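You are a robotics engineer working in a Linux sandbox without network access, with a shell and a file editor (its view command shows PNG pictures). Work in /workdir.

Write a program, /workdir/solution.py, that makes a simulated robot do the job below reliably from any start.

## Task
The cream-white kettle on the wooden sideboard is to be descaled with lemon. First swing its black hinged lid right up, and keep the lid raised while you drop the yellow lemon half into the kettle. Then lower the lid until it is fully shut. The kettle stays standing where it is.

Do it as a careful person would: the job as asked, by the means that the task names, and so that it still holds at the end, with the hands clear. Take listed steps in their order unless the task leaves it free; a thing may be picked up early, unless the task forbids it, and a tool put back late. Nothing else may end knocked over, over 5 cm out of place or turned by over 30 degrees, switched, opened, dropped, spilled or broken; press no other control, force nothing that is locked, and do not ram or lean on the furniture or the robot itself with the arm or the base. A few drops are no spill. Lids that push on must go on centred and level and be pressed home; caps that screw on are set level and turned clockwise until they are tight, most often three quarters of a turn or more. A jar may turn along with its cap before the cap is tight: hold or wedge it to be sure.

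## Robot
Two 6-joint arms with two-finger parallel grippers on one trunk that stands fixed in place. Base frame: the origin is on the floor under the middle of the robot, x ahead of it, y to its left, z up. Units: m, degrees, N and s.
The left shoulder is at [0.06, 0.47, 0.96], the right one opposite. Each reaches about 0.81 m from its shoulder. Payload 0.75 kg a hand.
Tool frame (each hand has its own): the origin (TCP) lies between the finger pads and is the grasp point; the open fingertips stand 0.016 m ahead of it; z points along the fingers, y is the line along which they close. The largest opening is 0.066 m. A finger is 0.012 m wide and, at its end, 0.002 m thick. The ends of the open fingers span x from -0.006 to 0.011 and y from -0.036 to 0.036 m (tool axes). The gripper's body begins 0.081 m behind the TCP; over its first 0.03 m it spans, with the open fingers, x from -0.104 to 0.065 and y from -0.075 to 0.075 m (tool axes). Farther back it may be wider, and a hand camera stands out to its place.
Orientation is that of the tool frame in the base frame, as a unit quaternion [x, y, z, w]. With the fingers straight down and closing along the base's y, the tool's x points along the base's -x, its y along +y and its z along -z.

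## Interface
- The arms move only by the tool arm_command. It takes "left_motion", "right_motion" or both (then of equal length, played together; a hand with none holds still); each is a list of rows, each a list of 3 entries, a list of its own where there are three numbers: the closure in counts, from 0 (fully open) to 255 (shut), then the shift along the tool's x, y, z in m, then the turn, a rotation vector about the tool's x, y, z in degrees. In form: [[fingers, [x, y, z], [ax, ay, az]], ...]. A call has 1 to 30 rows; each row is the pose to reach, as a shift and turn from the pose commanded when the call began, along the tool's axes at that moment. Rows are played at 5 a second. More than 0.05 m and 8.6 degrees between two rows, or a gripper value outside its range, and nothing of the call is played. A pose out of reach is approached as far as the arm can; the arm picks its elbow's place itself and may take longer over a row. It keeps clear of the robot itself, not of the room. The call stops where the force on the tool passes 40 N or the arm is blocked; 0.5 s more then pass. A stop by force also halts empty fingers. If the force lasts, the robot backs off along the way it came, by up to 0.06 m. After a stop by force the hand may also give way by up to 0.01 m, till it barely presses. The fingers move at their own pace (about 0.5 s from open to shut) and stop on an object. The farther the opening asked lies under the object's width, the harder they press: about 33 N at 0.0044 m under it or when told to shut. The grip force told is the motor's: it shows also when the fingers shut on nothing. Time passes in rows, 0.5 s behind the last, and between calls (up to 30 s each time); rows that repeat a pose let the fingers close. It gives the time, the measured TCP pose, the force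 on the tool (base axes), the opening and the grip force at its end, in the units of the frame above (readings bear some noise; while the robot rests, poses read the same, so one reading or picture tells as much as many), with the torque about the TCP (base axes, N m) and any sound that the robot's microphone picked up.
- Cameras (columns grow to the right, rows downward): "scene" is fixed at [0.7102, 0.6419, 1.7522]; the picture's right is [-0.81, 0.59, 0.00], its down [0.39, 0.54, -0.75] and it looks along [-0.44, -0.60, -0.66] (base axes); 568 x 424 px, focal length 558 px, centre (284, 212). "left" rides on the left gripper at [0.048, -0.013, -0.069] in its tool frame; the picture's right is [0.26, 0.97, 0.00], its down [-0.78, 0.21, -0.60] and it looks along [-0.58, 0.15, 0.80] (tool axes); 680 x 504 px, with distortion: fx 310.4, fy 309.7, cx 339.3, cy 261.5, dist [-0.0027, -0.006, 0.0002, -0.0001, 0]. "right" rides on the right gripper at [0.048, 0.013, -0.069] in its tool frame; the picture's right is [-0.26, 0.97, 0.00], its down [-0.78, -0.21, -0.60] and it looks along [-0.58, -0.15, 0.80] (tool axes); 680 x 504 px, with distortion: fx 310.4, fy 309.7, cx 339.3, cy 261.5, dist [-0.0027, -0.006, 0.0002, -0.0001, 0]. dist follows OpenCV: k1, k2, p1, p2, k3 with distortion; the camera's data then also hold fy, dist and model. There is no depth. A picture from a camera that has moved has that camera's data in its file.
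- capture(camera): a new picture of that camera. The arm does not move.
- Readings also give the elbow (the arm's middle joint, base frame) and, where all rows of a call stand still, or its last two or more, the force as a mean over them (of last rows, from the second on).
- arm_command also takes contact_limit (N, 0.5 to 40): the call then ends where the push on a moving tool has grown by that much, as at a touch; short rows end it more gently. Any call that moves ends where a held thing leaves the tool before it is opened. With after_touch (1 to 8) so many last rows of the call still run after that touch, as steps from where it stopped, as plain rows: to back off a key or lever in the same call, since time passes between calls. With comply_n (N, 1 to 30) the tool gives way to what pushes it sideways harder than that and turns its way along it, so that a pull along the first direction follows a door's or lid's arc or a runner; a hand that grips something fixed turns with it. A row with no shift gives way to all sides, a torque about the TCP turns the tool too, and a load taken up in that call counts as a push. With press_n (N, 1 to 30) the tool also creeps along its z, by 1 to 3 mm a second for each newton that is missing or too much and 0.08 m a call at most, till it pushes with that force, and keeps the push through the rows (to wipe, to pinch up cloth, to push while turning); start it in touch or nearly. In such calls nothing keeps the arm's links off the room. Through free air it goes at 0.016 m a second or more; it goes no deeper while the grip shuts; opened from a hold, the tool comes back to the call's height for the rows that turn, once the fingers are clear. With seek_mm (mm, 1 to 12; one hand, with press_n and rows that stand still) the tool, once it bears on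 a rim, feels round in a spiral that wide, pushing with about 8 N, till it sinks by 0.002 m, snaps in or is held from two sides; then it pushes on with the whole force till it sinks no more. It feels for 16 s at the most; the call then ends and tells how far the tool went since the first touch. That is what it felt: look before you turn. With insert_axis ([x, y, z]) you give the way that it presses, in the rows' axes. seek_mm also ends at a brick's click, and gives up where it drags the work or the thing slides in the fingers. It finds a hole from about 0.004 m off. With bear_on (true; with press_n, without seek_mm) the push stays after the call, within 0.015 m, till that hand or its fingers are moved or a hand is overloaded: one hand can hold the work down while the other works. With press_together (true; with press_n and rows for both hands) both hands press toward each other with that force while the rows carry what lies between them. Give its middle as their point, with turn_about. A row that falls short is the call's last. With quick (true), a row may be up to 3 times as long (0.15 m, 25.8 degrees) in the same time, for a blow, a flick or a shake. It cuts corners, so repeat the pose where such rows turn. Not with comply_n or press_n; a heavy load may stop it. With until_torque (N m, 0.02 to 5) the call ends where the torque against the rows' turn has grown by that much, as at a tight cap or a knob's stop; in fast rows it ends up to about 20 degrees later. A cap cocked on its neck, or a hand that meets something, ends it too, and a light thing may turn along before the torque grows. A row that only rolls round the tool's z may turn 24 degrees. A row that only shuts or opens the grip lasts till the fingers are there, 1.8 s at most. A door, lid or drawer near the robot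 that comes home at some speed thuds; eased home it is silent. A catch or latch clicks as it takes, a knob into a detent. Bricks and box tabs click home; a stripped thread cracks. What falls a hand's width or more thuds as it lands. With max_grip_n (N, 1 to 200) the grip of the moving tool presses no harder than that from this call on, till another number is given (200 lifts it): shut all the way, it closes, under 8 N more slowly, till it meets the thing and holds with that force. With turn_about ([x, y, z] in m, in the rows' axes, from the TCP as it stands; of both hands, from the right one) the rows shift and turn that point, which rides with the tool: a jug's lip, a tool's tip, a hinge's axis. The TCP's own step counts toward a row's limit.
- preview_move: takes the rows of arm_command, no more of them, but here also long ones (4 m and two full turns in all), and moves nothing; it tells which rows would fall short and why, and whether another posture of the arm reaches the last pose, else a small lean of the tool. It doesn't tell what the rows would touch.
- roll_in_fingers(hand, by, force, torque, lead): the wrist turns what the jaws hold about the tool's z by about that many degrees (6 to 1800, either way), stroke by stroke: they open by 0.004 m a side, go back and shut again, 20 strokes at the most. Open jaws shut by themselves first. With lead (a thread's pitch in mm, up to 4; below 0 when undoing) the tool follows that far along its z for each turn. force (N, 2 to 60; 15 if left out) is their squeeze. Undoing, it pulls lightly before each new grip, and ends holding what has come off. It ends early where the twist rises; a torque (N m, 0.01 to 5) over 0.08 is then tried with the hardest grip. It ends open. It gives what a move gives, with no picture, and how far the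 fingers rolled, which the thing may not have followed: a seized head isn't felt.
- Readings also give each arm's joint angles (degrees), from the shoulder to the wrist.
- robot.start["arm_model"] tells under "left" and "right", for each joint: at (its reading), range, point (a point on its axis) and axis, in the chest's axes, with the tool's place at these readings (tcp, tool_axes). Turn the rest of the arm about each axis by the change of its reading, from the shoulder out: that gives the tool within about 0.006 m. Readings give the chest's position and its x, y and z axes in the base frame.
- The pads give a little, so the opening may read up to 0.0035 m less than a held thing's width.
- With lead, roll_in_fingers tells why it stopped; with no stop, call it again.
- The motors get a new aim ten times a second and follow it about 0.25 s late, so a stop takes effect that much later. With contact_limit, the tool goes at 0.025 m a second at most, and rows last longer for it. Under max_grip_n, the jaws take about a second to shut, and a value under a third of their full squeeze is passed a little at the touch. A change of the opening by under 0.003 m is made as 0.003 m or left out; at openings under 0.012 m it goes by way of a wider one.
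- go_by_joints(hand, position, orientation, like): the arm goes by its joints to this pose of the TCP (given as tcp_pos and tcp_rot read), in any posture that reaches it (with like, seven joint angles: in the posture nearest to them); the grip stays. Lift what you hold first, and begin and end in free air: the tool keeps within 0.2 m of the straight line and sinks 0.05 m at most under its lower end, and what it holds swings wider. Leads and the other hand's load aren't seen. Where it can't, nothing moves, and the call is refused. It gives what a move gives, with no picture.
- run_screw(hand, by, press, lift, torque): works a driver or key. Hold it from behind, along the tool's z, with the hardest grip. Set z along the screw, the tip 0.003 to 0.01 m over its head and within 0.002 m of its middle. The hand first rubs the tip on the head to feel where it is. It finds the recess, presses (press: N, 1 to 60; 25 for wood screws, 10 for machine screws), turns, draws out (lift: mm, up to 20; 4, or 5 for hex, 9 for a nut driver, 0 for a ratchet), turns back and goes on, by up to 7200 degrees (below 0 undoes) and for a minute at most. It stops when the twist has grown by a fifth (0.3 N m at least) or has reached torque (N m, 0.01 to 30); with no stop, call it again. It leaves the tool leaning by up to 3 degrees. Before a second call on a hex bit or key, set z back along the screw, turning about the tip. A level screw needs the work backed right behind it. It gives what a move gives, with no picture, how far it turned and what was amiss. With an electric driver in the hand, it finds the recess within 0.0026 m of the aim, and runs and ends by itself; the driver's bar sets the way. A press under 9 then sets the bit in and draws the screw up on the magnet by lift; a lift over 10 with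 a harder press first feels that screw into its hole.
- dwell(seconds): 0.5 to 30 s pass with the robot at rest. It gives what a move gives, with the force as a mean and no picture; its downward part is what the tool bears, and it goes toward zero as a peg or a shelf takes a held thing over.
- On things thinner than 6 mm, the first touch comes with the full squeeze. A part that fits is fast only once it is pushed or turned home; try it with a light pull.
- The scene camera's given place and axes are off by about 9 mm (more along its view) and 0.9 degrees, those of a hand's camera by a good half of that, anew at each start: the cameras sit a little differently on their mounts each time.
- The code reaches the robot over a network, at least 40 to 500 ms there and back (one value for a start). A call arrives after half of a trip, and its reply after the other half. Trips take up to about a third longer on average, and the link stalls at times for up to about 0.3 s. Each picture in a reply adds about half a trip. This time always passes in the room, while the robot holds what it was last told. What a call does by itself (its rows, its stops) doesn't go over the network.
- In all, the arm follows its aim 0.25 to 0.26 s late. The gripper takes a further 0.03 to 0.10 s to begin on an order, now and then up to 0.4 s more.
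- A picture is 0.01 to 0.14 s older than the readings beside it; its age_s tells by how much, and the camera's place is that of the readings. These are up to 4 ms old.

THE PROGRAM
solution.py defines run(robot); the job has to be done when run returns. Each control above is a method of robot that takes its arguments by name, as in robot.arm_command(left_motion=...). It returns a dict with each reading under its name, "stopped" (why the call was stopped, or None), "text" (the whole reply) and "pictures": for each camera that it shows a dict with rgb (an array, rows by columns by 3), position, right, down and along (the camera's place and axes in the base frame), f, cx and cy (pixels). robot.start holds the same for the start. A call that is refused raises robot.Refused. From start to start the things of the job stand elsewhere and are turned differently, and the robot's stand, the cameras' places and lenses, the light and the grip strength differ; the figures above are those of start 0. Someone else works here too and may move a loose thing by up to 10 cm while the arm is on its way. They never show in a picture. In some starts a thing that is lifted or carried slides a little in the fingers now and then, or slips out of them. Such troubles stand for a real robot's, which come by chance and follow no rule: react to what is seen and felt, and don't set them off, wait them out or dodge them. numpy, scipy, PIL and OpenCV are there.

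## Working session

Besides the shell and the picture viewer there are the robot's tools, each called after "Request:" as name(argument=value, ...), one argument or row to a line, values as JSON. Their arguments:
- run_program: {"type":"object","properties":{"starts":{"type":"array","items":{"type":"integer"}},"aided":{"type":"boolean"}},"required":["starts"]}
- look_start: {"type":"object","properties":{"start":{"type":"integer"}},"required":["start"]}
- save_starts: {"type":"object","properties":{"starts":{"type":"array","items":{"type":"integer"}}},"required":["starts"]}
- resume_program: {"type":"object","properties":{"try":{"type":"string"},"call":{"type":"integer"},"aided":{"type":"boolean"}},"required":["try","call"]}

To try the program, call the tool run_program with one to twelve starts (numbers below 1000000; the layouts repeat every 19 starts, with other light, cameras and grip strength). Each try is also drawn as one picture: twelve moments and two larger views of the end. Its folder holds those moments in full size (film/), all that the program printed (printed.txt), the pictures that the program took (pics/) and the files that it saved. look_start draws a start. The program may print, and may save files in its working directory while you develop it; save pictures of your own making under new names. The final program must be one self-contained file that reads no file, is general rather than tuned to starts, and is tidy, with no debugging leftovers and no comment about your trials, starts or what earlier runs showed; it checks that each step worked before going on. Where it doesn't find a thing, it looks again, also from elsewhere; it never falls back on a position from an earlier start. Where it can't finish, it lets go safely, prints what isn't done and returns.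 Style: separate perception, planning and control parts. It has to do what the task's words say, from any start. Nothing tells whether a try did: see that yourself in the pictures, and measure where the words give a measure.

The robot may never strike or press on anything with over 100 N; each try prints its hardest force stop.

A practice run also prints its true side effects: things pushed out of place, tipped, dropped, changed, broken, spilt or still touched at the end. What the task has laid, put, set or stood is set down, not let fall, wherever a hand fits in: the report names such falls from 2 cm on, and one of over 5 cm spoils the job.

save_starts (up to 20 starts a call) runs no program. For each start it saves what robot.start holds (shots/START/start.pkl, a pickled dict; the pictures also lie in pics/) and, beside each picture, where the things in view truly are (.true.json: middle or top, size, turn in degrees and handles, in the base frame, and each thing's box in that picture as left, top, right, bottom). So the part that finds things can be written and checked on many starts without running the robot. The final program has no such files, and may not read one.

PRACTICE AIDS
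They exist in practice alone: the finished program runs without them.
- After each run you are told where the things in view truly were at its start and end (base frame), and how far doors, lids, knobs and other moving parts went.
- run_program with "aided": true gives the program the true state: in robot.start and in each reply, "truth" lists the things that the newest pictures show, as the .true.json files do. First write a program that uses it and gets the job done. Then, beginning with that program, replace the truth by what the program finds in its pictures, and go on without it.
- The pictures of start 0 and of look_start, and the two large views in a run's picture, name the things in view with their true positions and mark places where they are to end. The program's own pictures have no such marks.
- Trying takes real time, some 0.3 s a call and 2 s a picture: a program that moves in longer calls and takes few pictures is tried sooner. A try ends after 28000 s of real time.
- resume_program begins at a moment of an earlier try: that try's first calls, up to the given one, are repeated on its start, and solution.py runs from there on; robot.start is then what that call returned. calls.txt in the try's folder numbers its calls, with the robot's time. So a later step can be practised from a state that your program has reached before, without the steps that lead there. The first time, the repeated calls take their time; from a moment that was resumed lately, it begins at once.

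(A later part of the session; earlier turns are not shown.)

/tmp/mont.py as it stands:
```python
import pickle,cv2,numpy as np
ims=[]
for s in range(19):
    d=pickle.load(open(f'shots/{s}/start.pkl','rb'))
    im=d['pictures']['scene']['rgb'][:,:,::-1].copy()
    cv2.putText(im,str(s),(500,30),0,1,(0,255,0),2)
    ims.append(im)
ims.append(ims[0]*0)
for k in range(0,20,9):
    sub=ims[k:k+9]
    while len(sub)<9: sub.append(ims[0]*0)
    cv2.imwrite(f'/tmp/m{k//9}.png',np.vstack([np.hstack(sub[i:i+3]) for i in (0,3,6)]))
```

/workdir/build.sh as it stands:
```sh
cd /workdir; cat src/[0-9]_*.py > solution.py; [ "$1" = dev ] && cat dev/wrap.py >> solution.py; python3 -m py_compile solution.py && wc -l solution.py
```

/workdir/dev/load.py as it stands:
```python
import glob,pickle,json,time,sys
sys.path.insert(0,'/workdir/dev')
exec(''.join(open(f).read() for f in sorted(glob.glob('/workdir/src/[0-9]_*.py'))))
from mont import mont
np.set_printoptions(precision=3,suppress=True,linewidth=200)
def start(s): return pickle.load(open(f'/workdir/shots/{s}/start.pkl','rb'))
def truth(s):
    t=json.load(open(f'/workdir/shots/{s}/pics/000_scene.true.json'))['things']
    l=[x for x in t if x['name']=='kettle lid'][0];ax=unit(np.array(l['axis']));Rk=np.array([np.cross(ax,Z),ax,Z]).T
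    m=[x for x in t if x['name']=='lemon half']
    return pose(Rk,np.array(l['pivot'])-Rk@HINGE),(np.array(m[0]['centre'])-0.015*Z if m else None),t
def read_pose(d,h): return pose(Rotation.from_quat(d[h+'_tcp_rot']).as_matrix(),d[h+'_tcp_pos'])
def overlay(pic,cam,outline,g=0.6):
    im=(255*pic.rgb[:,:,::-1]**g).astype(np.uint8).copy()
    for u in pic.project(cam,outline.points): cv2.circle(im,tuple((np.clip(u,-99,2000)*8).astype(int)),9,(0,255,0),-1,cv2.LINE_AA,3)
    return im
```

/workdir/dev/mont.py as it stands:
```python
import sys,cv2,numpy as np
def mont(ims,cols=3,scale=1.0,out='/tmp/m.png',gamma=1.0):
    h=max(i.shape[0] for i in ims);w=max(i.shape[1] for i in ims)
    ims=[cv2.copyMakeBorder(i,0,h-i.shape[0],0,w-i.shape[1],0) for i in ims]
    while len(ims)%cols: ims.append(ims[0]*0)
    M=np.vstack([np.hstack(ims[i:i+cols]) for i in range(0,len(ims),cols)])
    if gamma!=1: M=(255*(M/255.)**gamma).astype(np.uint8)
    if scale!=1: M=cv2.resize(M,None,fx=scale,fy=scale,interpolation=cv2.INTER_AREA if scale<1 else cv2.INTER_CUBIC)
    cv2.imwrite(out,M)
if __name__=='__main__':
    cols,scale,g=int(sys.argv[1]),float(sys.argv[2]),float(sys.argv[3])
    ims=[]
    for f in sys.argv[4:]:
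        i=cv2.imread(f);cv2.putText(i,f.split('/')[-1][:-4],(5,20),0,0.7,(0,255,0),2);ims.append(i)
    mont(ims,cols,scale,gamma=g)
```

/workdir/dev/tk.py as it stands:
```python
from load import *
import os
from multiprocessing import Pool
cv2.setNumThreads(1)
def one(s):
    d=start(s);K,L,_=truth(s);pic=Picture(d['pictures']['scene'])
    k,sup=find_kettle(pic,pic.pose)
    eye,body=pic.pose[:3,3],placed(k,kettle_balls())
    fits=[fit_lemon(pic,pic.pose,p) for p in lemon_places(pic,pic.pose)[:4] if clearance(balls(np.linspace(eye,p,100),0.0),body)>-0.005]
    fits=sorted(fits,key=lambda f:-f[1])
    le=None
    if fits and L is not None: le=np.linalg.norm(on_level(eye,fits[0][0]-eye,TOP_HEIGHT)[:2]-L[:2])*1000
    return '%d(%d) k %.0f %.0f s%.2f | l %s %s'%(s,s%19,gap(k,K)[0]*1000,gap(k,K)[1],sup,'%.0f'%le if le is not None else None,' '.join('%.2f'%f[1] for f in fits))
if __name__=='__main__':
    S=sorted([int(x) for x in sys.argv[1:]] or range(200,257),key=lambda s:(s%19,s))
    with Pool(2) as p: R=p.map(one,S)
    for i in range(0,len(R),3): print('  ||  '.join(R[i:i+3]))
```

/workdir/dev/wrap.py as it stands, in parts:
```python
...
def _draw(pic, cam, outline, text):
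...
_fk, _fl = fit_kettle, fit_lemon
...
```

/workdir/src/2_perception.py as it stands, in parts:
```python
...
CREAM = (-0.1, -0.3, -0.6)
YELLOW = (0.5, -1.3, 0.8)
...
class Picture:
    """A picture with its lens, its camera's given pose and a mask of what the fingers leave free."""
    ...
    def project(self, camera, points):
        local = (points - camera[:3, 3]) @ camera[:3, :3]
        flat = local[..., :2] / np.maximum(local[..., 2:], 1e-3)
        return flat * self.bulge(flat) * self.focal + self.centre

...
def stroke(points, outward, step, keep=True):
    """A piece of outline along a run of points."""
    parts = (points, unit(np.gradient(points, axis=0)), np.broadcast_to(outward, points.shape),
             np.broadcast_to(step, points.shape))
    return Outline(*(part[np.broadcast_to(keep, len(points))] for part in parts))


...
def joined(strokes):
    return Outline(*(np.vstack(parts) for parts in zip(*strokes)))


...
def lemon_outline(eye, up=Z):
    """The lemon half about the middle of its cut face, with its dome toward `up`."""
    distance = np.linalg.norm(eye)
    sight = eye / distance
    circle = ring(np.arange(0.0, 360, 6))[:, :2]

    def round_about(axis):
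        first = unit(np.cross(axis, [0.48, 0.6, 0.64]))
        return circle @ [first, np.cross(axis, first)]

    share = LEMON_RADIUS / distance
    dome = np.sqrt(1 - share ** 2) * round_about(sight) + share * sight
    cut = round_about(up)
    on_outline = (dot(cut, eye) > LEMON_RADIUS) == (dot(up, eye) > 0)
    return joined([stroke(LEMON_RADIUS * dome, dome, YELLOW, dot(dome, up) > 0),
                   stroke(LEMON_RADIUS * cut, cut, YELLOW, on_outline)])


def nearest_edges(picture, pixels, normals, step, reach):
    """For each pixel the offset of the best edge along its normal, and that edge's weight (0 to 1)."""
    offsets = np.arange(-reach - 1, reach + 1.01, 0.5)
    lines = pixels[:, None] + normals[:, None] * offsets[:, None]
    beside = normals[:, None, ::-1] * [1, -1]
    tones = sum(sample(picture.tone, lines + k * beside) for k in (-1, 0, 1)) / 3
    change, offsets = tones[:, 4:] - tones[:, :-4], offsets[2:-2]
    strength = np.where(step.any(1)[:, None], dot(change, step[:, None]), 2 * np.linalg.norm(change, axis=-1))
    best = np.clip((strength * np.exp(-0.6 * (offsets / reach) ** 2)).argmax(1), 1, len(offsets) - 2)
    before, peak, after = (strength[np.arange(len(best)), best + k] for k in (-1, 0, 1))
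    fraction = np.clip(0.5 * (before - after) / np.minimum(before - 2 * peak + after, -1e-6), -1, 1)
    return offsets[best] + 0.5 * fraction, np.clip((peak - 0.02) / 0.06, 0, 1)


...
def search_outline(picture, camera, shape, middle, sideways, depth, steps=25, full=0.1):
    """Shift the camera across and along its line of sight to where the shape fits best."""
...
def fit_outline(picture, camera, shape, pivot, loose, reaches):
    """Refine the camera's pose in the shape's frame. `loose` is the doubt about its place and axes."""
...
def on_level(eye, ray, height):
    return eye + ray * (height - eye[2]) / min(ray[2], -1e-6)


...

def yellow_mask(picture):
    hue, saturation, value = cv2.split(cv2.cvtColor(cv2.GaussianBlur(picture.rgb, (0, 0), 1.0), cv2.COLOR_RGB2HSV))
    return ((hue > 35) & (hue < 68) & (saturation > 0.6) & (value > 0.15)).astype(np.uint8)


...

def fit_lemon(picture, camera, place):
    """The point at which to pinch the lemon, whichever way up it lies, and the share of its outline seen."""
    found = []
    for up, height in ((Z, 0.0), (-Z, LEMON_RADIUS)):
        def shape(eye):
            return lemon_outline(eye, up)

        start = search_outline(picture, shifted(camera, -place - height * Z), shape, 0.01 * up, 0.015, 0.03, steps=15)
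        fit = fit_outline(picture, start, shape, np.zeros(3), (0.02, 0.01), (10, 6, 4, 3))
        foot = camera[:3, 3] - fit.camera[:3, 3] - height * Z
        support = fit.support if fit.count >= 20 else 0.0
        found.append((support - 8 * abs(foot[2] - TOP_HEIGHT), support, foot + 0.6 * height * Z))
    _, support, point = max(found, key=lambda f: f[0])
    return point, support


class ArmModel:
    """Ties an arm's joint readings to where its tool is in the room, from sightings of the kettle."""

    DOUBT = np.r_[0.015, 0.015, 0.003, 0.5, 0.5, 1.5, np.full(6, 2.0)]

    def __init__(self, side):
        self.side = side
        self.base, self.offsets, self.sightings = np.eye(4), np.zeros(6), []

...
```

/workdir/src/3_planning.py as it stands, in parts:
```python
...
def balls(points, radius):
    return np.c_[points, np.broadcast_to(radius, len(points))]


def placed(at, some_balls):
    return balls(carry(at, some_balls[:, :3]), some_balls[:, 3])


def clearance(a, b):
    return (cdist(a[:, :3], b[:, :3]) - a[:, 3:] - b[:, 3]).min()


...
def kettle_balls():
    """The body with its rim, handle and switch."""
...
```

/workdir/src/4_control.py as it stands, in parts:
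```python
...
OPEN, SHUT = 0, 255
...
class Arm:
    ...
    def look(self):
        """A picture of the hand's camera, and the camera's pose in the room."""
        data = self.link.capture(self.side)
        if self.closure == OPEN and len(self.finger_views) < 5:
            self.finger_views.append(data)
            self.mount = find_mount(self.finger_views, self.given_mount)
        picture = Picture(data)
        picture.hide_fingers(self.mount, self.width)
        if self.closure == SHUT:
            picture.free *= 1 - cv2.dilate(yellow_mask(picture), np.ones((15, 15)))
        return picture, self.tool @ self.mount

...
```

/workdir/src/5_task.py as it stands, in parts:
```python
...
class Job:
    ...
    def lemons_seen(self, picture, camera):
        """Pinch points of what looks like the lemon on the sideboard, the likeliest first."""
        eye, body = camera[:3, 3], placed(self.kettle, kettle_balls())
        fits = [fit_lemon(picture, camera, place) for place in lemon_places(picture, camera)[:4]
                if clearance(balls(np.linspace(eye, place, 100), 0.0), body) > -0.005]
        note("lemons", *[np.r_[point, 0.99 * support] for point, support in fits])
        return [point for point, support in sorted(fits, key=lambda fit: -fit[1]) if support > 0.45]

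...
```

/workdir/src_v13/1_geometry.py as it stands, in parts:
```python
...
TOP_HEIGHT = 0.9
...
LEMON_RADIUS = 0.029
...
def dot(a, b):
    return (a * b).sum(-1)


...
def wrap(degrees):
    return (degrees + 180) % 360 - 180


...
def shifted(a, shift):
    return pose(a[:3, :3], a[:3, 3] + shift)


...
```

View /tmp/m.png

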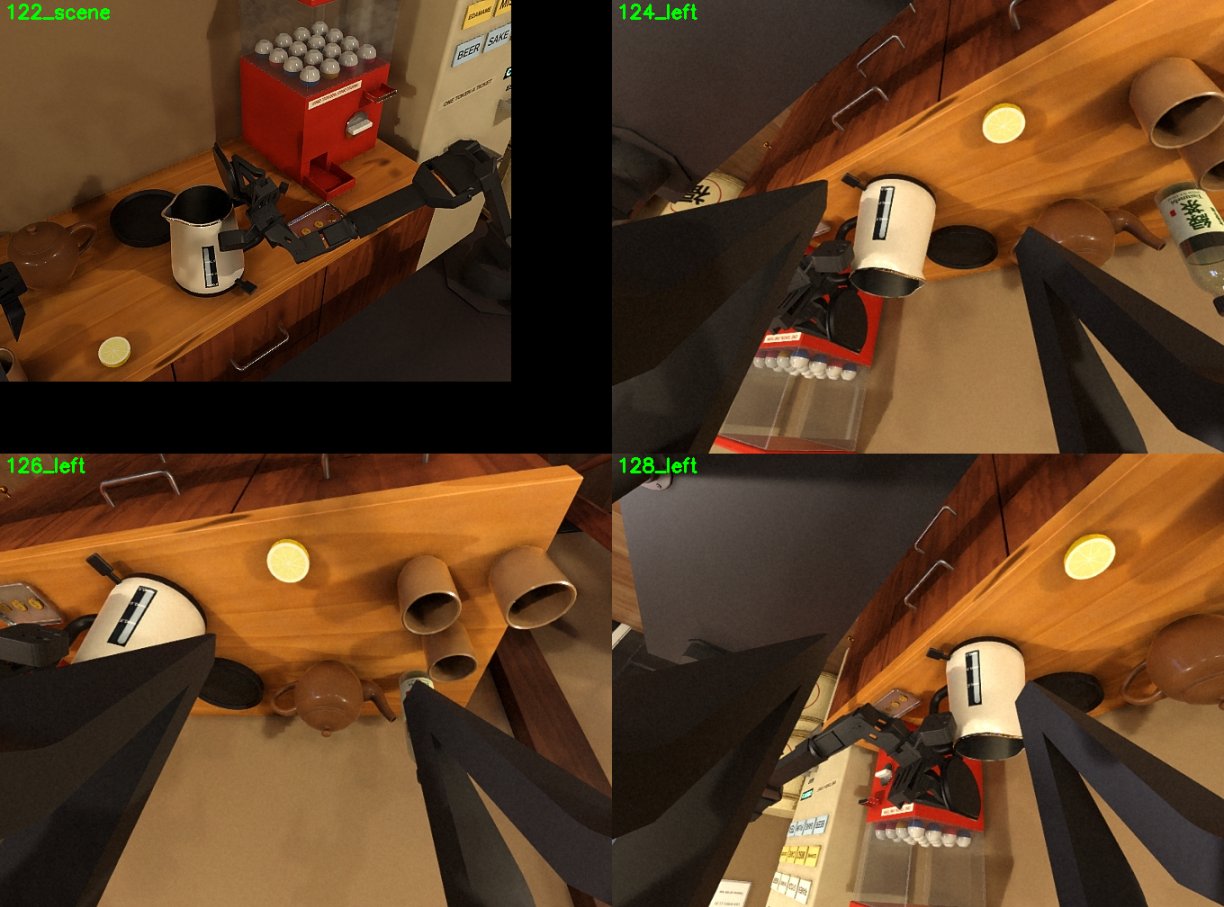

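```bash
cd /workdir; cat > dev/tf.py <<'E'
from load import *
log=pickle.load(open('runs/027_start307/log.pkl','rb'))
pics=[(i,c,r['pictures'][c]) for i,(n,k,r) in enumerate(log) if n=='capture' for c in r['pictures']]
pickle.dump([p for p in pics if p[0]>115 and p[0]<135],open('/tmp/flip.pkl','wb'))
P=[p for p in pics if p[0]>115 and p[0]<135]
print([(i,c) for i,c,_ in P])
def stats(pic,c,r):
    hsv=cv2.cvtColor(cv2.GaussianBlur(pic.rgb,(0,0),1.0),cv2.COLOR_RGB2HSV)
    m=np.zeros(pic.rgb.shape[:2],np.uint8);cv2.circle(m,c,r,1,-1)
    v=hsv[m>0];return np.percentile(v,[5,50,95],axis=0).T.round(2).tolist(), pic.rgb[m>0].mean(0).round(2)
for (i,c,d),pts in zip([p for p in P if p[0]>=122],[[(127,391),(215,290),(170,340)],[(435,137),(345,250),(430,200)],[(320,120),(185,180),(380,180)],[(530,115),(430,260),(550,170)]]):
    pic=Picture(d)
    for nm,p in zip(('lemon','kettle','wood'),pts): print(i,c,nm,*stats(pic,p,13))
E
python3 dev/tf.py
```

```text
[(117, 'scene'), (119, 'left'), (121, 'left'), (123, 'left'), (126, 'scene'), (128, 'left'), (130, 'left'), (132, 'left')]
123 left lemon [[22.74, 27.84, 32.61], [0.41, 0.45, 0.5], [0.1, 0.11, 0.12]] [0.11 0.08 0.06]
123 left kettle [[28.88, 38.34, 40.78], [0.45, 0.52, 0.68], [0.14, 0.6, 0.77]] [0.53 0.43 0.25]
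123 left wood [[23.72, 27.19, 31.9], [0.49, 0.59, 0.64], [0.09, 0.14, 0.15]] [0.13 0.09 0.05]
126 scene lemon [[23.43, 25.2, 32.56], [0.53, 0.67, 0.7], [0.22, 0.26, 0.4]] [0.28 0.19 0.11]
126 scene kettle [[14.64, 18.63, 33.63], [0.31, 0.65, 0.82], [0.17, 0.38, 0.49]] [0.37 0.21 0.12]
126 scene wood [[24.2, 25.11, 26.27], [0.84, 0.87, 0.88], [0.46, 0.56, 0.59]] [0.55 0.28 0.08]
128 left lemon [[18.05, 19.31, 28.77], [0.77, 0.82, 0.84], [0.46, 0.52, 0.86]] [0.55 0.26 0.1 ]
128 left kettle [[16.5, 18.31, 19.37], [0.79, 0.83, 0.86], [0.23, 0.39, 0.46]] [0.35 0.15 0.06]
128 left wood [[28.35, 29.08, 29.7], [0.79, 0.81, 0.83], [0.8, 0.83, 0.85]] [0.83 0.48 0.15]
130 left lemon [[26.83, 28.27, 30.72], [0.77, 0.79, 0.82], [0.58, 0.74, 0.85]] [0.72 0.42 0.15]
130 left kettle [[22.25, 23.62, 27.72], [0.75, 0.87, 0.92], [0.3, 0.36, 0.58]] [0.38 0.19 0.06]
130 left wood [[26.36, 28.2, 29.04], [0.8, 0.82, 0.84], [0.58, 0.73, 0.8]] [0.72 0.41 0.13]
```

```bash
cd /workdir; cat > dev/tf.py <<'E'
from load import *
P=pickle.load(open('/tmp/flip.pkl','rb'))
def stats(pic,c,r):
    hsv=cv2.cvtColor(cv2.GaussianBlur(pic.rgb,(0,0),1.0),cv2.COLOR_RGB2HSV)
    m=np.zeros(pic.rgb.shape[:2],np.uint8);cv2.circle(m,c,r,1,-1)
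    v=hsv[m>0];return np.percentile(v.astype(float),[5,50,95],axis=0).T.round(2).tolist(), pic.rgb[m>0].mean(0).round(2)
for (i,c,d),pts in zip([p for p in P if p[0]>=126],[[(127,391),(205,290),(170,340)],[(435,137),(345,250),(430,200)],[(320,120),(195,180),(380,180)],[(530,115),(430,260),(550,170)]]):
    pic=Picture(d)
    for nm,p in zip(('lemon','kettle','wood'),pts): print(i,c,nm,*stats(pic,p,13))
ims=[]
for (i,c,d),p in zip([p for p in P if p[0]>=126],[(127,391),(435,137),(320,120),(530,115)]):
    im=np.asarray(d['rgb'])[p[1]-32:p[1]+32,p[0]-36:p[0]+36,2::-1]; ims.append(cv2.resize(im,None,fx=4,fy=4,interpolation=cv2.INTER_NEAREST))
mont(ims,4)
E
python3 dev/tf.py
```

```text
126 scene lemon [[43.33, 46.95, 47.68], [0.41, 0.51, 0.54], [0.74, 0.75, 0.77]] [0.75 0.67 0.38]
126 scene kettle [[31.15, 32.91, 34.94], [0.39, 0.48, 0.55], [0.54, 0.59, 0.67]] [0.59 0.47 0.31]
126 scene wood [[26.51, 27.25, 27.89], [0.82, 0.84, 0.87], [0.54, 0.56, 0.58]] [0.56 0.3  0.09]
128 left lemon [[54.94, 56.31, 57.63], [0.3, 0.41, 0.45], [0.99, 0.99, 1.0]] [0.99 0.97 0.6 ]
128 left kettle [[20.2, 34.2, 36.41], [0.36, 0.41, 0.86], [0.11, 0.92, 0.99]] [0.74 0.59 0.41]
128 left wood [[28.18, 28.67, 29.35], [0.79, 0.81, 0.85], [0.76, 0.79, 0.8]] [0.79 0.45 0.15]
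130 left lemon [[54.27, 55.27, 56.55], [0.35, 0.42, 0.46], [0.99, 0.99, 1.0]] [0.99 0.96 0.58]
130 left kettle [[36.19, 37.77, 41.43], [0.3, 0.34, 0.37], [0.98, 1.0, 1.0]] [0.99 0.87 0.66]
130 left wood [[26.81, 27.27, 27.93], [0.81, 0.83, 0.85], [0.63, 0.65, 0.73]] [0.66 0.36 0.11]
132 left lemon [[51.2, 52.36, 54.36], [0.36, 0.44, 0.48], [0.99, 1.0, 1.0]] [0.99 0.94 0.56]
132 left kettle [[36.28, 37.46, 38.63], [0.31, 0.34, 0.36], [0.95, 0.96, 0.99]] [0.96 0.84 0.64]
132 left wood [[28.25, 28.64, 29.14], [0.8, 0.81, 0.84], [0.76, 0.77, 0.79]] [0.77 0.44 0.14]
```

View /tmp/m.png

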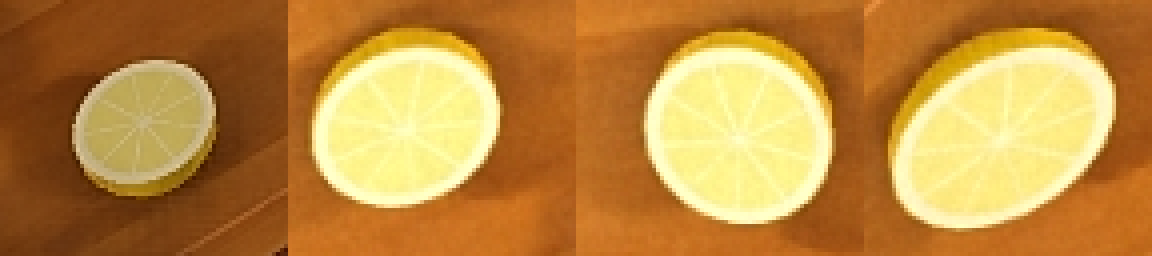

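```bash
cd /workdir; cp -r src src_v14; python3 - <<'E'
import re
p='src/2_perception.py';s=open(p).read()
old=s[s.index("    cut = round_about(up)\n"):s.index("def nearest_edges")]
new='''    cut = round_about(up)
    if dot(up, eye) > 0:
        cut_edge = stroke(LEMON_RADIUS * cut, cut, YELLOW, dot(cut, eye) > LEMON_RADIUS)
    else:
        cut_edge = stroke(LEMON_RADIUS * cut, cut, CREAM)
    return joined([stroke(LEMON_RADIUS * dome, dome, YELLOW, dot(dome, up) > 0), cut_edge])


'''
s=s.replace(old,new)
old=s[s.index("def yellow_mask"):s.index("def fit_lemon")]
new='''def yellow_patches(picture):
    """Contours of patches in the colour of the peel, and of those in the paler colour of the cut face."""
    hue, saturation, value = cv2.split(cv2.cvtColor(cv2.GaussianBlur(picture.rgb, (0, 0), 1.0), cv2.COLOR_RGB2HSV))
    peel = (hue > 35) & (hue < 68) & (saturation > 0.6) & (value > 0.15)
    pale = (hue < 72) & (saturation > 0.12) & (saturation < 0.65) & (value > 0.3)
    for mask in [peel] + [pale & (hue > least) for least in (36, 42, 48)]:
        mask = cv2.morphologyEx(mask.astype(np.uint8), cv2.MORPH_OPEN, np.ones((3, 3)))
        yield from cv2.findContours(mask, cv2.RETR_EXTERNAL, cv2.CHAIN_APPROX_SIMPLE)[0]


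def lemon_places(picture, camera):
    """Where yellow, round patches of the lemon's size lie on the sideboard; the likeliest first."""
    eye, found = camera[:3, 3], []
    for contour in yellow_patches(picture):
        moments = cv2.moments(cv2.convexHull(contour))
        if moments["m00"] < 60:
            continue
        ray = picture.ray(camera, np.array([moments["m10"], moments["m01"]]) / moments["m00"])
        place = on_level(eye, ray, TOP_HEIGHT + 0.008)
        radius = LEMON_RADIUS * picture.focal[0] / np.linalg.norm(place - eye)
        expected = np.pi * radius ** 2 * (1 - ray[2]) / 2 / dot(ray, camera[:3, 2]) ** 3
        size = moments["m00"] / expected
        solid = cv2.contourArea(contour) / moments["m00"]
        if 0.3 < size < 1.8 and solid > 0.6 and 0.2 < place[0] < 0.85 and abs(place[1]) < 0.75:
            found.append((abs(np.log(size)) + 1 - solid, (*place[:2], TOP_HEIGHT)))
    places = []
    for _, place in sorted(found):
        if all(np.linalg.norm(other - place) > 0.01 for other in places):
            places.append(np.array(place))
    return places


'''
s=s.replace(old,new);open(p,'w').write(s)
p='src/4_control.py';s=open(p).read()
s=s.replace('''        if self.closure == SHUT:
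            picture.free *= 1 - cv2.dilate(yellow_mask(picture), np.ones((15, 15)))
''','');open(p,'w').write(s)
E
cat > dev/tf.py <<'E'
from load import *
P=pickle.load(open('/tmp/flip.pkl','rb'))
ims=[]
for i,c,d in P:
    pic=Picture(d);cam=pic.pose
    pl=lemon_places(pic,cam)
    print(i,c,[(p[:2].round(3).tolist(),)+tuple(np.round(x,3).tolist() for x in fit_lemon(pic,cam,p)) for p in pl])
E
python3 dev/tf.py; python3 dev/tk.py
```

```text
117 scene [([0.342, 0.317], [0.325, 0.32, 0.923], 0.767), ([0.498, 0.006], [0.508, -0.001, 0.883], 0.281)]
119 left [([0.365, 0.324], [0.36, 0.324, 0.901], 0.78), ([0.602, -0.131], [0.579, -0.104, 0.917], 0.0), ([0.743, 0.567], [0.78, 0.57, 0.91], 0.389)]
121 left [([0.352, 0.32], [0.351, 0.322, 0.899], 0.78), ([0.402, 0.054], [0.408, 0.066, 0.936], 0.0), ([0.652, 0.547], [0.674, 0.578, 0.881], 0.326)]
123 left [([0.376, 0.324], [0.356, 0.326, 0.923], 0.784), ([0.636, -0.117], [0.609, -0.093, 0.919], 0.0), ([0.789, -0.195], [0.826, -0.202, 0.918], 0.278), ([0.231, -0.653], [0.245, -0.676, 0.877], 0.292)]
126 scene [([0.342, 0.317], [0.325, 0.32, 0.923], 0.811), ([0.499, 0.005], [0.508, 0.001, 0.882], 0.281)]
128 left [([0.365, 0.324], [0.36, 0.324, 0.901], 0.797), ([0.595, -0.123], [0.58, -0.088, 0.919], 0.0), ([0.426, 0.06], [0.444, 0.047, 0.921], 0.0), ([0.745, -0.192], [0.753, -0.231, 0.915], 0.27), ([0.74, 0.565], [0.777, 0.569, 0.911], 0.378)]
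130 left [([0.352, 0.32], [0.341, 0.326, 0.92], 0.807), ([0.411, 0.05], [0.425, 0.064, 0.924], 0.0)]
132 left [([0.376, 0.323], [0.357, 0.325, 0.923], 0.784), ([0.227, -0.655], [0.233, -0.676, 0.878], 0.461), ([0.638, -0.126], [0.615, -0.098, 0.918], 0.0), ([0.812, -0.218], [0.856, -0.208, 0.911], 0.0), ([0.22, -0.579], [0.226, -0.605, 0.906], 0.427), ([0.22, -0.439], [0.205, -0.413, 0.931], 0.567), ([0.458, 0.034], [0.457, 0.046, 0.888], 0.0)]
209(0) k 5 0 s0.90 | l 1 0.97  ||  228(0) k 13 0 s0.78 | l 9 0.97 0.58 0.52 0.37  ||  247(0) k 3 0 s0.76 | l 5 0.85
210(1) k 11 0 s0.87 | l 4 0.87  ||  229(1) k 22 0 s0.87 | l 33 1.00  ||  248(1) k 13 1 s0.86 | l 17 0.90
211(2) k 13 0 s0.70 | l 12 0.98 0.32  ||  230(2) k 12 0 s0.77 | l 16 0.92 0.47 0.46  ||  249(2) k 11 1 s0.68 | l 14 0.86 0.39
212(3) k 35 2 s0.88 | l 28 0.85 0.64  ||  231(3) k 18 0 s0.92 | l 14 0.87  ||  250(3) k 23 1 s0.91 | l 24 1.00
213(4) k 31 1 s0.92 | l 33 0.90  ||  232(4) k 12 1 s0.80 | l 17 0.80 0.48 0.41  ||  251(4) k 13 1 s0.74 | l 21 0.97
214(5) k 3 2 s0.83 | l 7 0.83 0.60 0.36 0.34  ||  233(5) k 5 1 s0.82 | l 5 0.83  ||  252(5) k 9 0 s0.89 | l 14 0.82 0.56 0.28 0.27
215(6) k 1 0 s0.88 | l 5 0.97  ||  234(6) k 19 1 s0.89 | l 20 1.00 0.41 0.40  ||  253(6) k 16 0 s0.83 | l 15 0.46
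216(7) k 10 14 s0.76 | l 14 0.97 0.57 0.29  ||  235(7) k 29 1 s0.82 | l 26 0.85 0.51 0.42 0.40  ||  254(7) k 18 8 s0.80 | l 21 0.83
217(8) k 17 0 s0.89 | l 13 0.93  ||  236(8) k 6 1 s0.80 | l 7 0.92 0.30  ||  255(8) k 9 2 s0.90 | l 9 0.85
218(9) k 19 0 s0.80 | l 16 0.87  ||  237(9) k 17 1 s0.76 | l 18 0.98  ||  256(9) k 8 0 s0.90 | l 9 0.63 0.33
200(10) k 24 1 s0.90 | l 23 0.95  ||  219(10) k 15 1 s0.88 | l 16 0.90  ||  238(10) k 7 1 s0.92 | l 11 0.73
201(11) k 21 0 s0.90 | l 19 1.00  ||  220(11) k 28 0 s0.85 | l 31 0.63  ||  239(11) k 20 1 s0.77 | l 29 1.00 0.38
202(12) k 8 0 s0.78 | l 21 0.64 0.26  ||  221(12) k 9 0 s0.93 | l 14 0.47  ||  240(12) k 7 0 s0.88 | l 12 0.98
203(13) k 6 1 s0.91 | l 6 0.98 0.61 0.43 0.40  ||  222(13) k 19 0 s0.79 | l 55 0.36  ||  241(13) k 1 0 s0.85 | l 11 0.74
204(14) k 23 1 s0.88 | l 31 1.00  ||  223(14) k 19 1 s0.88 | l 17 0.86 0.44 0.33  ||  242(14) k 14 1 s0.76 | l 9 0.93 0.44
205(15) k 29 1 s0.88 | l 31 0.39  ||  224(15) k 7 1 s0.79 | l 12 0.80 0.27  ||  243(15) k 26 0 s0.81 | l 30 1.00
206(16) k 30 2 s0.89 | l 31 0.90  ||  225(16) k 18 0 s0.84 | l 9 0.92 0.40 0.37  ||  244(16) k 3 0 s0.85 | l 5 1.00 0.34
207(17) k 6 0 s0.92 | l 10 0.89 0.48  ||  226(17) k 9 0 s0.89 | l 9 1.00 0.50 0.48 0.43  ||  245(17) k 7 0 s0.90 | l 2 0.63 0.33
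208(18) k 16 0 s0.88 | l 18 0.85 0.00  ||  227(18) k 13 1 s0.87 | l 18 0.63 0.42  ||  246(18) k 24 0 s0.87 | l 28 0.86 0.43
```

```bash
cd /workdir; python3 - <<'E'
p='src/2_perception.py';s=open(p).read()
old=s[s.index("def yellow_patches"):s.index("class ArmModel")]
new='''def yellow_patches(picture):
    """Contours in the peel's colour and in the paler one of the cut face, each with whether it is the latter."""
    hue, saturation, value = cv2.split(cv2.cvtColor(cv2.GaussianBlur(picture.rgb, (0, 0), 1.0), cv2.COLOR_RGB2HSV))
    peel = (hue > 35) & (hue < 68) & (saturation > 0.6) & (value > 0.15)
    pale = (hue < 72) & (saturation > 0.12) & (saturation < 0.65) & (value > 0.4)
    for mask, face_up in [(peel, False)] + [(pale & (hue > least), True) for least in (36, 42, 48)]:
        mask = cv2.morphologyEx(mask.astype(np.uint8), cv2.MORPH_OPEN, np.ones((3, 3)))
        for contour in cv2.findContours(mask, cv2.RETR_EXTERNAL, cv2.CHAIN_APPROX_SIMPLE)[0]:
            yield contour, face_up


def lemon_guesses(picture, camera):
    """Round, yellow patches of the lemon's size on the sideboard, as (place, face up); the likeliest first."""
    eye, found = camera[:3, 3], []
    for contour, face_up in yellow_patches(picture):
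        moments = cv2.moments(cv2.convexHull(contour))
        if moments["m00"] < 60:
            continue
        ray = picture.ray(camera, np.array([moments["m10"], moments["m01"]]) / moments["m00"])
        place = on_level(eye, ray, TOP_HEIGHT + (LEMON_RADIUS if face_up else 0.008))
        radius = LEMON_RADIUS * picture.focal[0] / np.linalg.norm(place - eye)
        squash = max(-ray[2], 0.01) if face_up else (1 - ray[2]) / 2
        size = moments["m00"] / (np.pi * radius ** 2 * squash / dot(ray, camera[:3, 2]) ** 3)
        solid = cv2.contourArea(contour) / moments["m00"]
        shaped = 0.4 < size < 1.5 and solid > 0.85 if face_up else 0.3 < size < 1.8 and solid > 0.6
        if shaped and 0.2 < place[0] < 0.85 and abs(place[1]) < 0.75:
            found.append((abs(np.log(size)) + 1 - solid, (*place[:2], TOP_HEIGHT), face_up))
    return [(np.array(place), face_up) for _, place, face_up in sorted(found)]


def fit_lemon(picture, camera, place, face_up):
    """The point at which to pinch the lemon, and the share of its outline seen."""
    up, height = (-Z, LEMON_RADIUS) if face_up else (Z, 0.0)

    def shape(eye):
        return lemon_outline(eye, up)

    start = search_outline(picture, shifted(camera, -place - height * Z), shape, 0.01 * up, 0.015, 0.03, steps=15)
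    fit = fit_outline(picture, start, shape, np.zeros(3), (0.02, 0.01), (10, 6, 4, 3))
    return camera[:3, 3] - fit.camera[:3, 3] - 0.4 * height * Z, fit.support if fit.count >= 20 else 0.0


'''
s=s.replace(old,new);open(p,'w').write(s)
p='src/5_task.py';s=open(p).read()
s=s.replace('''        fits = [fit_lemon(picture, camera, place) for place in lemon_places(picture, camera)[:4]
                if clearance(balls(np.linspace(eye, place, 100), 0.0), body) > -0.005]
''','''        fits = [fit_lemon(picture, camera, place, face_up) for place, face_up in lemon_guesses(picture, camera)[:6]
                if clearance(balls(np.linspace(eye, place, 100), 0.0), body) > -0.005]
''');open(p,'w').write(s)
p='dev/wrap.py';s=open(p).read()
s=s.replace('''def fit_lemon(picture, camera, place):
    r = _fl(picture, camera, place)
    _draw(picture, shifted(camera, -r[0]), lemon_outline(camera[:3, 3] - r[0]), "%.2f" % r[1])''','''def fit_lemon(picture, camera, place, face_up):
    r = _fl(picture, camera, place, face_up)
    c = r[0] + face_up * 0.4 * LEMON_RADIUS * Z
    _draw(picture, shifted(camera, -c), lemon_outline(camera[:3, 3] - c, -Z if face_up else Z), "%.2f" % r[1])''');open(p,'w').write(s)
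p='dev/tk.py';s=open(p).read()
s=s.replace("fits=[fit_lemon(pic,pic.pose,p) for p in lemon_places(pic,pic.pose)[:4] if","fits=[fit_lemon(pic,pic.pose,p,f)+(f,) for p,f in lemon_guesses(pic,pic.pose)[:6] if").replace("'%.2f'%f[1] for","'%.2f%s'%(f[1],'F'*f[2]) for");open(p,'w').write(s)
E
cat > dev/tf.py <<'E'
from load import *
P=pickle.load(open('/tmp/flip.pkl','rb'))
ims=[]
for i,c,d in P:
    pic=Picture(d);cam=pic.pose
    pl=lemon_guesses(pic,cam)
    print(i,c,[(f,)+tuple(np.round(x,3).tolist() for x in fit_lemon(pic,cam,p,f)) for p,f in pl])
    if i>=126:
        r=fit_lemon(pic,cam,*pl[0]);cc=r[0]+0.4*LEMON_RADIUS*Z
        u=pic.project(cam,cc).astype(int)
        im=cv2.resize(np.asarray(d['rgb'])[u[1]-32:u[1]+32,u[0]-36:u[0]+36,2::-1],None,fx=4,fy=4,interpolation=cv2.INTER_NEAREST)
        for q in pic.project(shifted(cam,-cc),lemon_outline(cam[:3,3]-cc,-Z).points): cv2.circle(im,tuple(((q-u+[36.5,32.5])*4).astype(int)),2,(255,0,0),-1)
        ims.append(im)
mont(ims,4)
E
python3 dev/tf.py; python3 dev/tk.py
```

```text
117 scene [(True, [0.32, 0.321, 0.93], 0.944), (True, [0.319, 0.321, 0.932], 0.944)]
119 left [(True, [0.35, 0.327, 0.92], 0.742), (True, [0.351, 0.327, 0.919], 0.73), (True, [0.56, -0.081, 0.932], 0.0), (True, [0.35, 0.327, 0.92], 0.742)]
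121 left [(True, [0.338, 0.328, 0.925], 0.818), (True, [0.338, 0.328, 0.925], 0.818), (True, [0.338, 0.328, 0.925], 0.818)]
123 left [(True, [0.356, 0.326, 0.923], 0.784), (True, [0.357, 0.326, 0.923], 0.784), (True, [0.585, -0.075, 0.934], 0.0), (True, [0.357, 0.326, 0.923], 0.784), (True, [0.242, -0.622, 0.898], 0.315)]
126 scene [(True, [0.318, 0.321, 0.933], 0.956), (True, [0.319, 0.321, 0.932], 0.967)]
128 left [(True, [0.35, 0.327, 0.92], 0.742), (True, [0.35, 0.327, 0.92], 0.742), (True, [0.35, 0.327, 0.92], 0.742), (True, [0.553, -0.072, 0.935], 0.0), (True, [0.427, 0.065, 0.896], 0.0)]
130 left [(True, [0.341, 0.326, 0.919], 0.773), (True, [0.341, 0.326, 0.919], 0.784), (True, [0.341, 0.326, 0.919], 0.784)]
132 left [(True, [0.357, 0.326, 0.923], 0.784), (True, [0.357, 0.325, 0.923], 0.784), (True, [0.59, -0.076, 0.934], 0.0), (True, [0.357, 0.325, 0.923], 0.784), (True, [0.228, -0.622, 0.899], 0.371), (False, [0.219, -0.601, 0.912], 0.0), (False, [0.205, -0.421, 0.932], 0.0)]
209(0) k 5 0 s0.90 | l 1 0.97  ||  228(0) k 13 0 s0.78 | l 9 0.97 0.60F 0.57F 0.44F 0.00  ||  247(0) k 3 0 s0.76 | l 5 0.85
210(1) k 11 0 s0.87 | l 4 0.87  ||  229(1) k 22 0 s0.87 | l 33 1.00  ||  248(1) k 13 1 s0.86 | l 17 0.90
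211(2) k 13 0 s0.70 | l 12 0.98  ||  230(2) k 12 0 s0.77 | l 16 0.92  ||  249(2) k 11 1 s0.68 | l 14 0.86
212(3) k 35 2 s0.88 | l 28 0.85 0.64F  ||  231(3) k 18 0 s0.92 | l 14 0.87  ||  250(3) k 23 1 s0.91 | l 24 1.00
213(4) k 31 1 s0.92 | l 33 0.90  ||  232(4) k 12 1 s0.80 | l 17 0.80 0.50F  ||  251(4) k 13 1 s0.74 | l 21 0.97
214(5) k 3 2 s0.83 | l 7 0.83 0.48F  ||  233(5) k 5 1 s0.82 | l 5 0.83  ||  252(5) k 9 0 s0.89 | l 14 0.82 0.47F
215(6) k 1 0 s0.88 | l 5 0.97  ||  234(6) k 19 1 s0.89 | l 20 1.00  ||  253(6) k 16 0 s0.83 | l 15 0.46
216(7) k 10 14 s0.76 | l 14 0.97 0.57F 0.36F  ||  235(7) k 29 1 s0.82 | l 26 0.85 0.38F 0.00F 0.00  ||  254(7) k 18 8 s0.80 | l 21 0.83
217(8) k 17 0 s0.89 | l 13 0.93  ||  236(8) k 6 1 s0.80 | l 7 0.92  ||  255(8) k 9 2 s0.90 | l 9 0.85 0.40F 0.33F
218(9) k 19 0 s0.80 | l 16 0.87  ||  237(9) k 17 1 s0.76 | l 18 0.98  ||  256(9) k 8 0 s0.90 | l 9 0.63
200(10) k 24 1 s0.90 | l 23 0.95  ||  219(10) k 15 1 s0.88 | l 16 0.90  ||  238(10) k 7 1 s0.92 | l 11 0.73 0.37F
201(11) k 21 0 s0.90 | l 19 1.00  ||  220(11) k 28 0 s0.85 | l 31 0.63  ||  239(11) k 20 1 s0.77 | l 29 1.00
202(12) k 8 0 s0.78 | l 21 0.64  ||  221(12) k 9 0 s0.93 | l 14 0.47  ||  240(12) k 7 0 s0.88 | l 12 0.98
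203(13) k 6 1 s0.91 | l 6 0.98 0.59F 0.59F 0.51F  ||  222(13) k 19 0 s0.79 | l 27 0.40  ||  241(13) k 1 0 s0.85 | l 11 0.74
204(14) k 23 1 s0.88 | l 31 1.00  ||  223(14) k 19 1 s0.88 | l 17 0.86  ||  242(14) k 14 1 s0.76 | l 9 0.93 0.00
205(15) k 29 1 s0.88 | l 24 0.44  ||  224(15) k 7 1 s0.79 | l 12 0.80  ||  243(15) k 26 0 s0.81 | l 30 1.00
206(16) k 30 2 s0.89 | l 31 0.90  ||  225(16) k 18 0 s0.84 | l 9 0.92  ||  244(16) k 3 0 s0.85 | l 5 1.00
207(17) k 6 0 s0.92 | l 10 0.89 0.47F  ||  226(17) k 9 0 s0.89 | l 9 1.00 0.52F 0.44F 0.36F  ||  245(17) k 7 0 s0.90 | l 2 0.63 0.46F 0.35F
208(18) k 16 0 s0.88 | l 18 0.85 0.52F  ||  227(18) k 13 1 s0.87 | l 18 0.63 0.43F 0.42F  ||  246(18) k 24 0 s0.87 | l 28 0.86 0.70F
```

View /tmp/m.png

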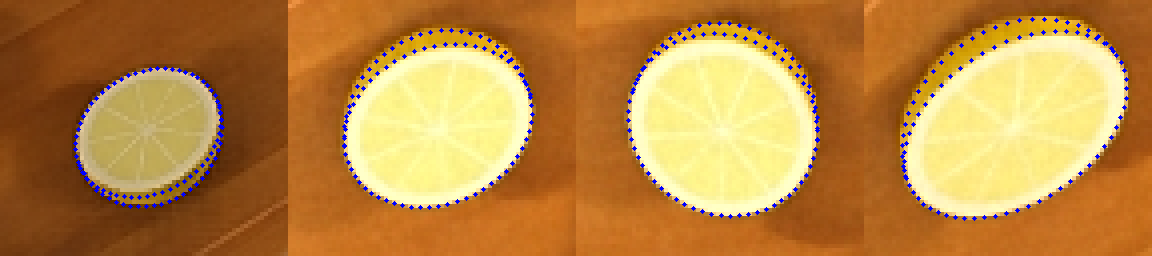

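```bash
cd /workdir; cat > dev/tf2.py <<'E'
from load import *
ims=[]
for s in (246,212,228,203,216,226,208,232):
    d=start(s)['pictures']['scene'];pic=Picture(d);cam=pic.pose;K,L,_=truth(s)
    body=placed(K,kettle_balls())
    F=[fit_lemon(pic,cam,p,f) for p,f in lemon_guesses(pic,cam) if f and clearance(balls(np.linspace(cam[:3,3],p,100),0.0),body)>-0.005]
    if not F: continue
    r=max(F,key=lambda f:f[1]);cc=r[0]+0.4*LEMON_RADIUS*Z
    u=pic.project(cam,cc).astype(int)
    big=cv2.copyMakeBorder(np.asarray(d['rgb'])[:,:,2::-1],50,50,50,50,0)
    im=cv2.resize(big[u[1]:u[1]+100,u[0]:u[0]+100],None,fx=3,fy=3,interpolation=cv2.INTER_NEAREST)
    for q in pic.project(shifted(cam,-cc),lemon_outline(cam[:3,3]-cc,-Z).points): cv2.circle(im,tuple(((q-u+[50.5,50.5])*3).astype(int)),1,(255,0,0),-1)
    ims.append(im);print(s,r)
mont(ims,4)
E
python3 dev/tf2.py
```

```text
246 (array([ 0.588, -0.755,  0.909]), np.float64(0.7))
212 (array([ 0.558, -0.568,  0.927]), np.float64(0.6444444444444445))
228 (array([ 0.728, -0.556,  0.942]), np.float64(0.6))
203 (array([ 0.788, -0.613,  0.939]), np.float64(0.5888888888888889))
216 (array([0.611, 0.509, 0.945]), np.float64(0.5730337078651685))
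226 (array([ 0.755, -0.616,  0.942]), np.float64(0.5222222222222223))
208 (array([ 0.601, -0.75 ,  0.894]), np.float64(0.5168539325842697))
232 (array([ 0.597, -0.639,  0.902]), np.float64(0.5))
```

View /tmp/m.png

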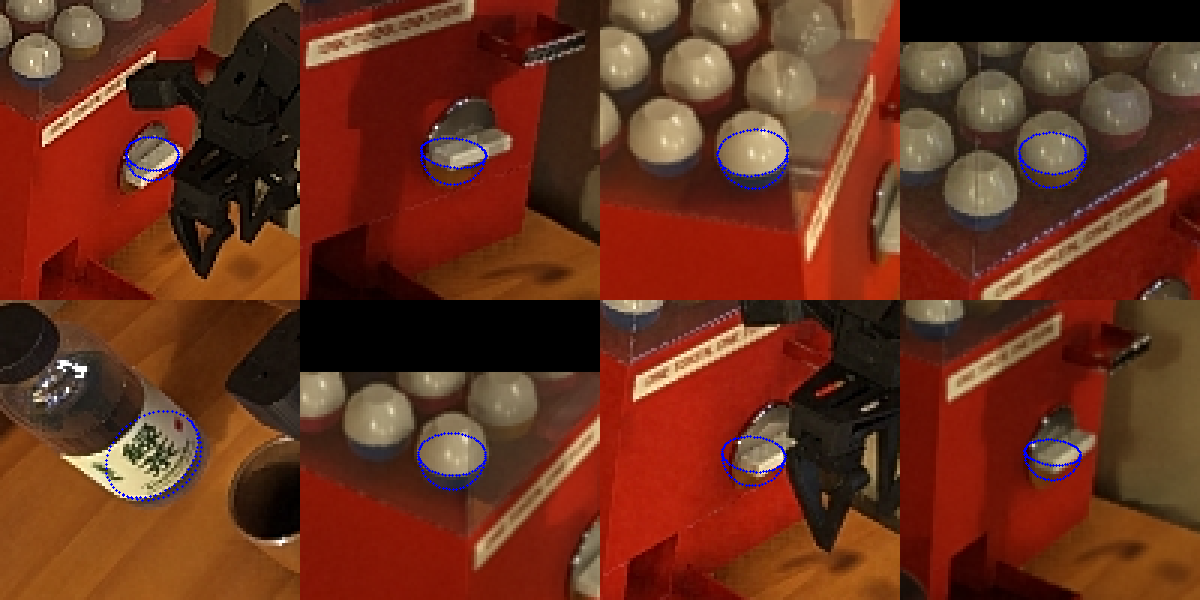

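```bash
cd /workdir; cat > dev/tf3.py <<'E'
from load import *
def cands(pic,cam):
    eye=cam[:3,3]
    for contour,face_up in yellow_patches(pic):
        if not face_up: continue
        hull=cv2.convexHull(contour);m=cv2.moments(hull)
        if m['m00']<60: continue
        ray = pic.ray(cam, np.array([m["m10"], m["m01"]]) / m["m00"])
        place = on_level(eye, ray, TOP_HEIGHT + LEMON_RADIUS)
        radius = LEMON_RADIUS * pic.focal[0] / np.linalg.norm(place - eye)
        size = m["m00"] / (np.pi * radius ** 2 * max(-ray[2],.01) / dot(ray, cam[:3, 2]) ** 3)
        solid = cv2.contourArea(contour) / m["m00"]
        if 0.4<size<1.5 and solid>0.85 and 0.2 < place[0] < 0.85 and abs(place[1]) < 0.75:
            mask=cv2.erode(cv2.fillConvexPoly(np.zeros(pic.free.shape,np.uint8),hull,1),np.ones((3,3)))
            t=pic.tone[mask>0]; rgb=pic.rgb[mask>0].mean(0)
            yield place[:2].round(2).tolist(),round(size,2),round(solid,2),round(float(t[:,0].std()/t[:,0].mean()),3),round(float(1-rgb.min()/rgb.max()),2),round(fit_lemon(pic,cam,np.r_[place[:2],TOP_HEIGHT],True)[1],2)
for i,c,d in pickle.load(open('/tmp/flip.pkl','rb'))[4:]:
    pic=Picture(d);print(i,c,[tuple(float(y) if not isinstance(y,list) else y for y in x) for x in cands(pic,pic.pose)])
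A=[]
for s in range(200,257):
  for c in ('scene','left','right'):
    pic=Picture(start(s)['pictures'][c]);A+=[(x[3],s,c)+x for x in cands(pic,pic.pose)]
for a in sorted(A)[:25]: print(*a)
E
python3 dev/tf3.py
```

```text
126 scene [([0.33, 0.32], 0.91, 0.98, 0.008, 0.48, 0.96), ([0.33, 0.32], 0.79, 0.98, 0.007, 0.5, 0.97)]
128 left [([0.35, 0.33], 0.99, 0.99, 0.004, 0.37, 0.74), ([0.41, 0.08], 1.21, 0.87, 0.14, 0.27, 0.0), ([0.35, 0.33], 0.94, 0.98, 0.002, 0.38, 0.74), ([0.57, -0.1], 1.28, 0.94, 0.006, 0.18, 0.0), ([0.35, 0.33], 0.89, 0.98, 0.002, 0.38, 0.74)]
130 left [([0.34, 0.33], 0.97, 0.99, 0.005, 0.37, 0.77), ([0.34, 0.33], 0.93, 0.98, 0.002, 0.38, 0.78), ([0.34, 0.33], 0.88, 0.98, 0.002, 0.38, 0.78)]
132 left [([0.22, -0.6], 1.44, 0.91, 0.049, 0.51, 0.37), ([0.36, 0.33], 0.99, 0.98, 0.004, 0.4, 0.78), ([0.36, 0.33], 0.95, 0.98, 0.002, 0.4, 0.78), ([0.61, -0.1], 1.06, 0.93, 0.003, 0.18, 0.0), ([0.36, 0.33], 0.88, 0.98, 0.002, 0.41, 0.78)]
0.001 252 right [0.6, -0.52] 0.65 0.9 0.001 0.19 0.39
0.002 252 right [0.6, -0.52] 0.78 0.92 0.002 0.2 0.4
0.008 234 scene [0.54, -0.07] 0.45 0.87 0.008 0.35 0.23
0.011 238 scene [0.32, -0.73] 0.51 0.93 0.011 0.59 0.37
0.014 233 right [0.34, -0.28] 0.43 0.85 0.014 0.4 0.0
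0.019 221 right [0.62, -0.66] 0.95 0.88 0.019 0.59 0.0
0.024 203 right [0.5, -0.67] 0.65 0.9 0.024 0.55 0.24
0.024 216 scene [0.25, -0.6] 0.9 0.87 0.024 0.5 0.36
0.025 218 right [0.49, -0.64] 0.43 0.89 0.025 0.49 0.0
0.025 235 scene [0.21, -0.67] 1.43 0.91 0.025 0.5 0.0
0.025 246 scene [0.57, -0.73] 0.48 0.94 0.025 0.3 0.7
0.025 255 scene [0.67, -0.74] 0.62 0.95 0.025 0.35 0.33
0.027 218 right [0.36, -0.23] 0.71 0.85 0.027 0.42 0.27
0.027 252 right [0.34, -0.27] 0.74 0.85 0.027 0.51 0.0
0.031 233 right [0.65, -0.52] 0.53 0.85 0.031 0.16 0.34
0.035 228 scene [0.82, -0.59] 0.7 0.96 0.035 0.35 0.44
0.035 235 scene [0.81, -0.63] 0.64 0.93 0.035 0.22 0.38
0.036 209 right [0.42, -0.24] 0.58 0.86 0.036 0.44 0.0
0.036 231 right [0.65, -0.43] 0.41 0.93 0.036 0.27 0.4
0.037 255 scene [0.75, -0.74] 0.86 0.89 0.037 0.37 0.4
0.039 207 right [0.74, -0.52] 0.69 0.88 0.039 0.23 0.33
0.043 227 scene [0.63, 0.32] 0.41 0.92 0.043 0.38 0.43
0.046 203 scene [0.82, -0.64] 0.54 0.86 0.046 0.29 0.59
0.046 226 scene [0.78, -0.74] 1.04 0.96 0.046 0.33 0.36
0.047 228 scene [0.82, -0.68] 0.84 0.96 0.047 0.35 0.57
```

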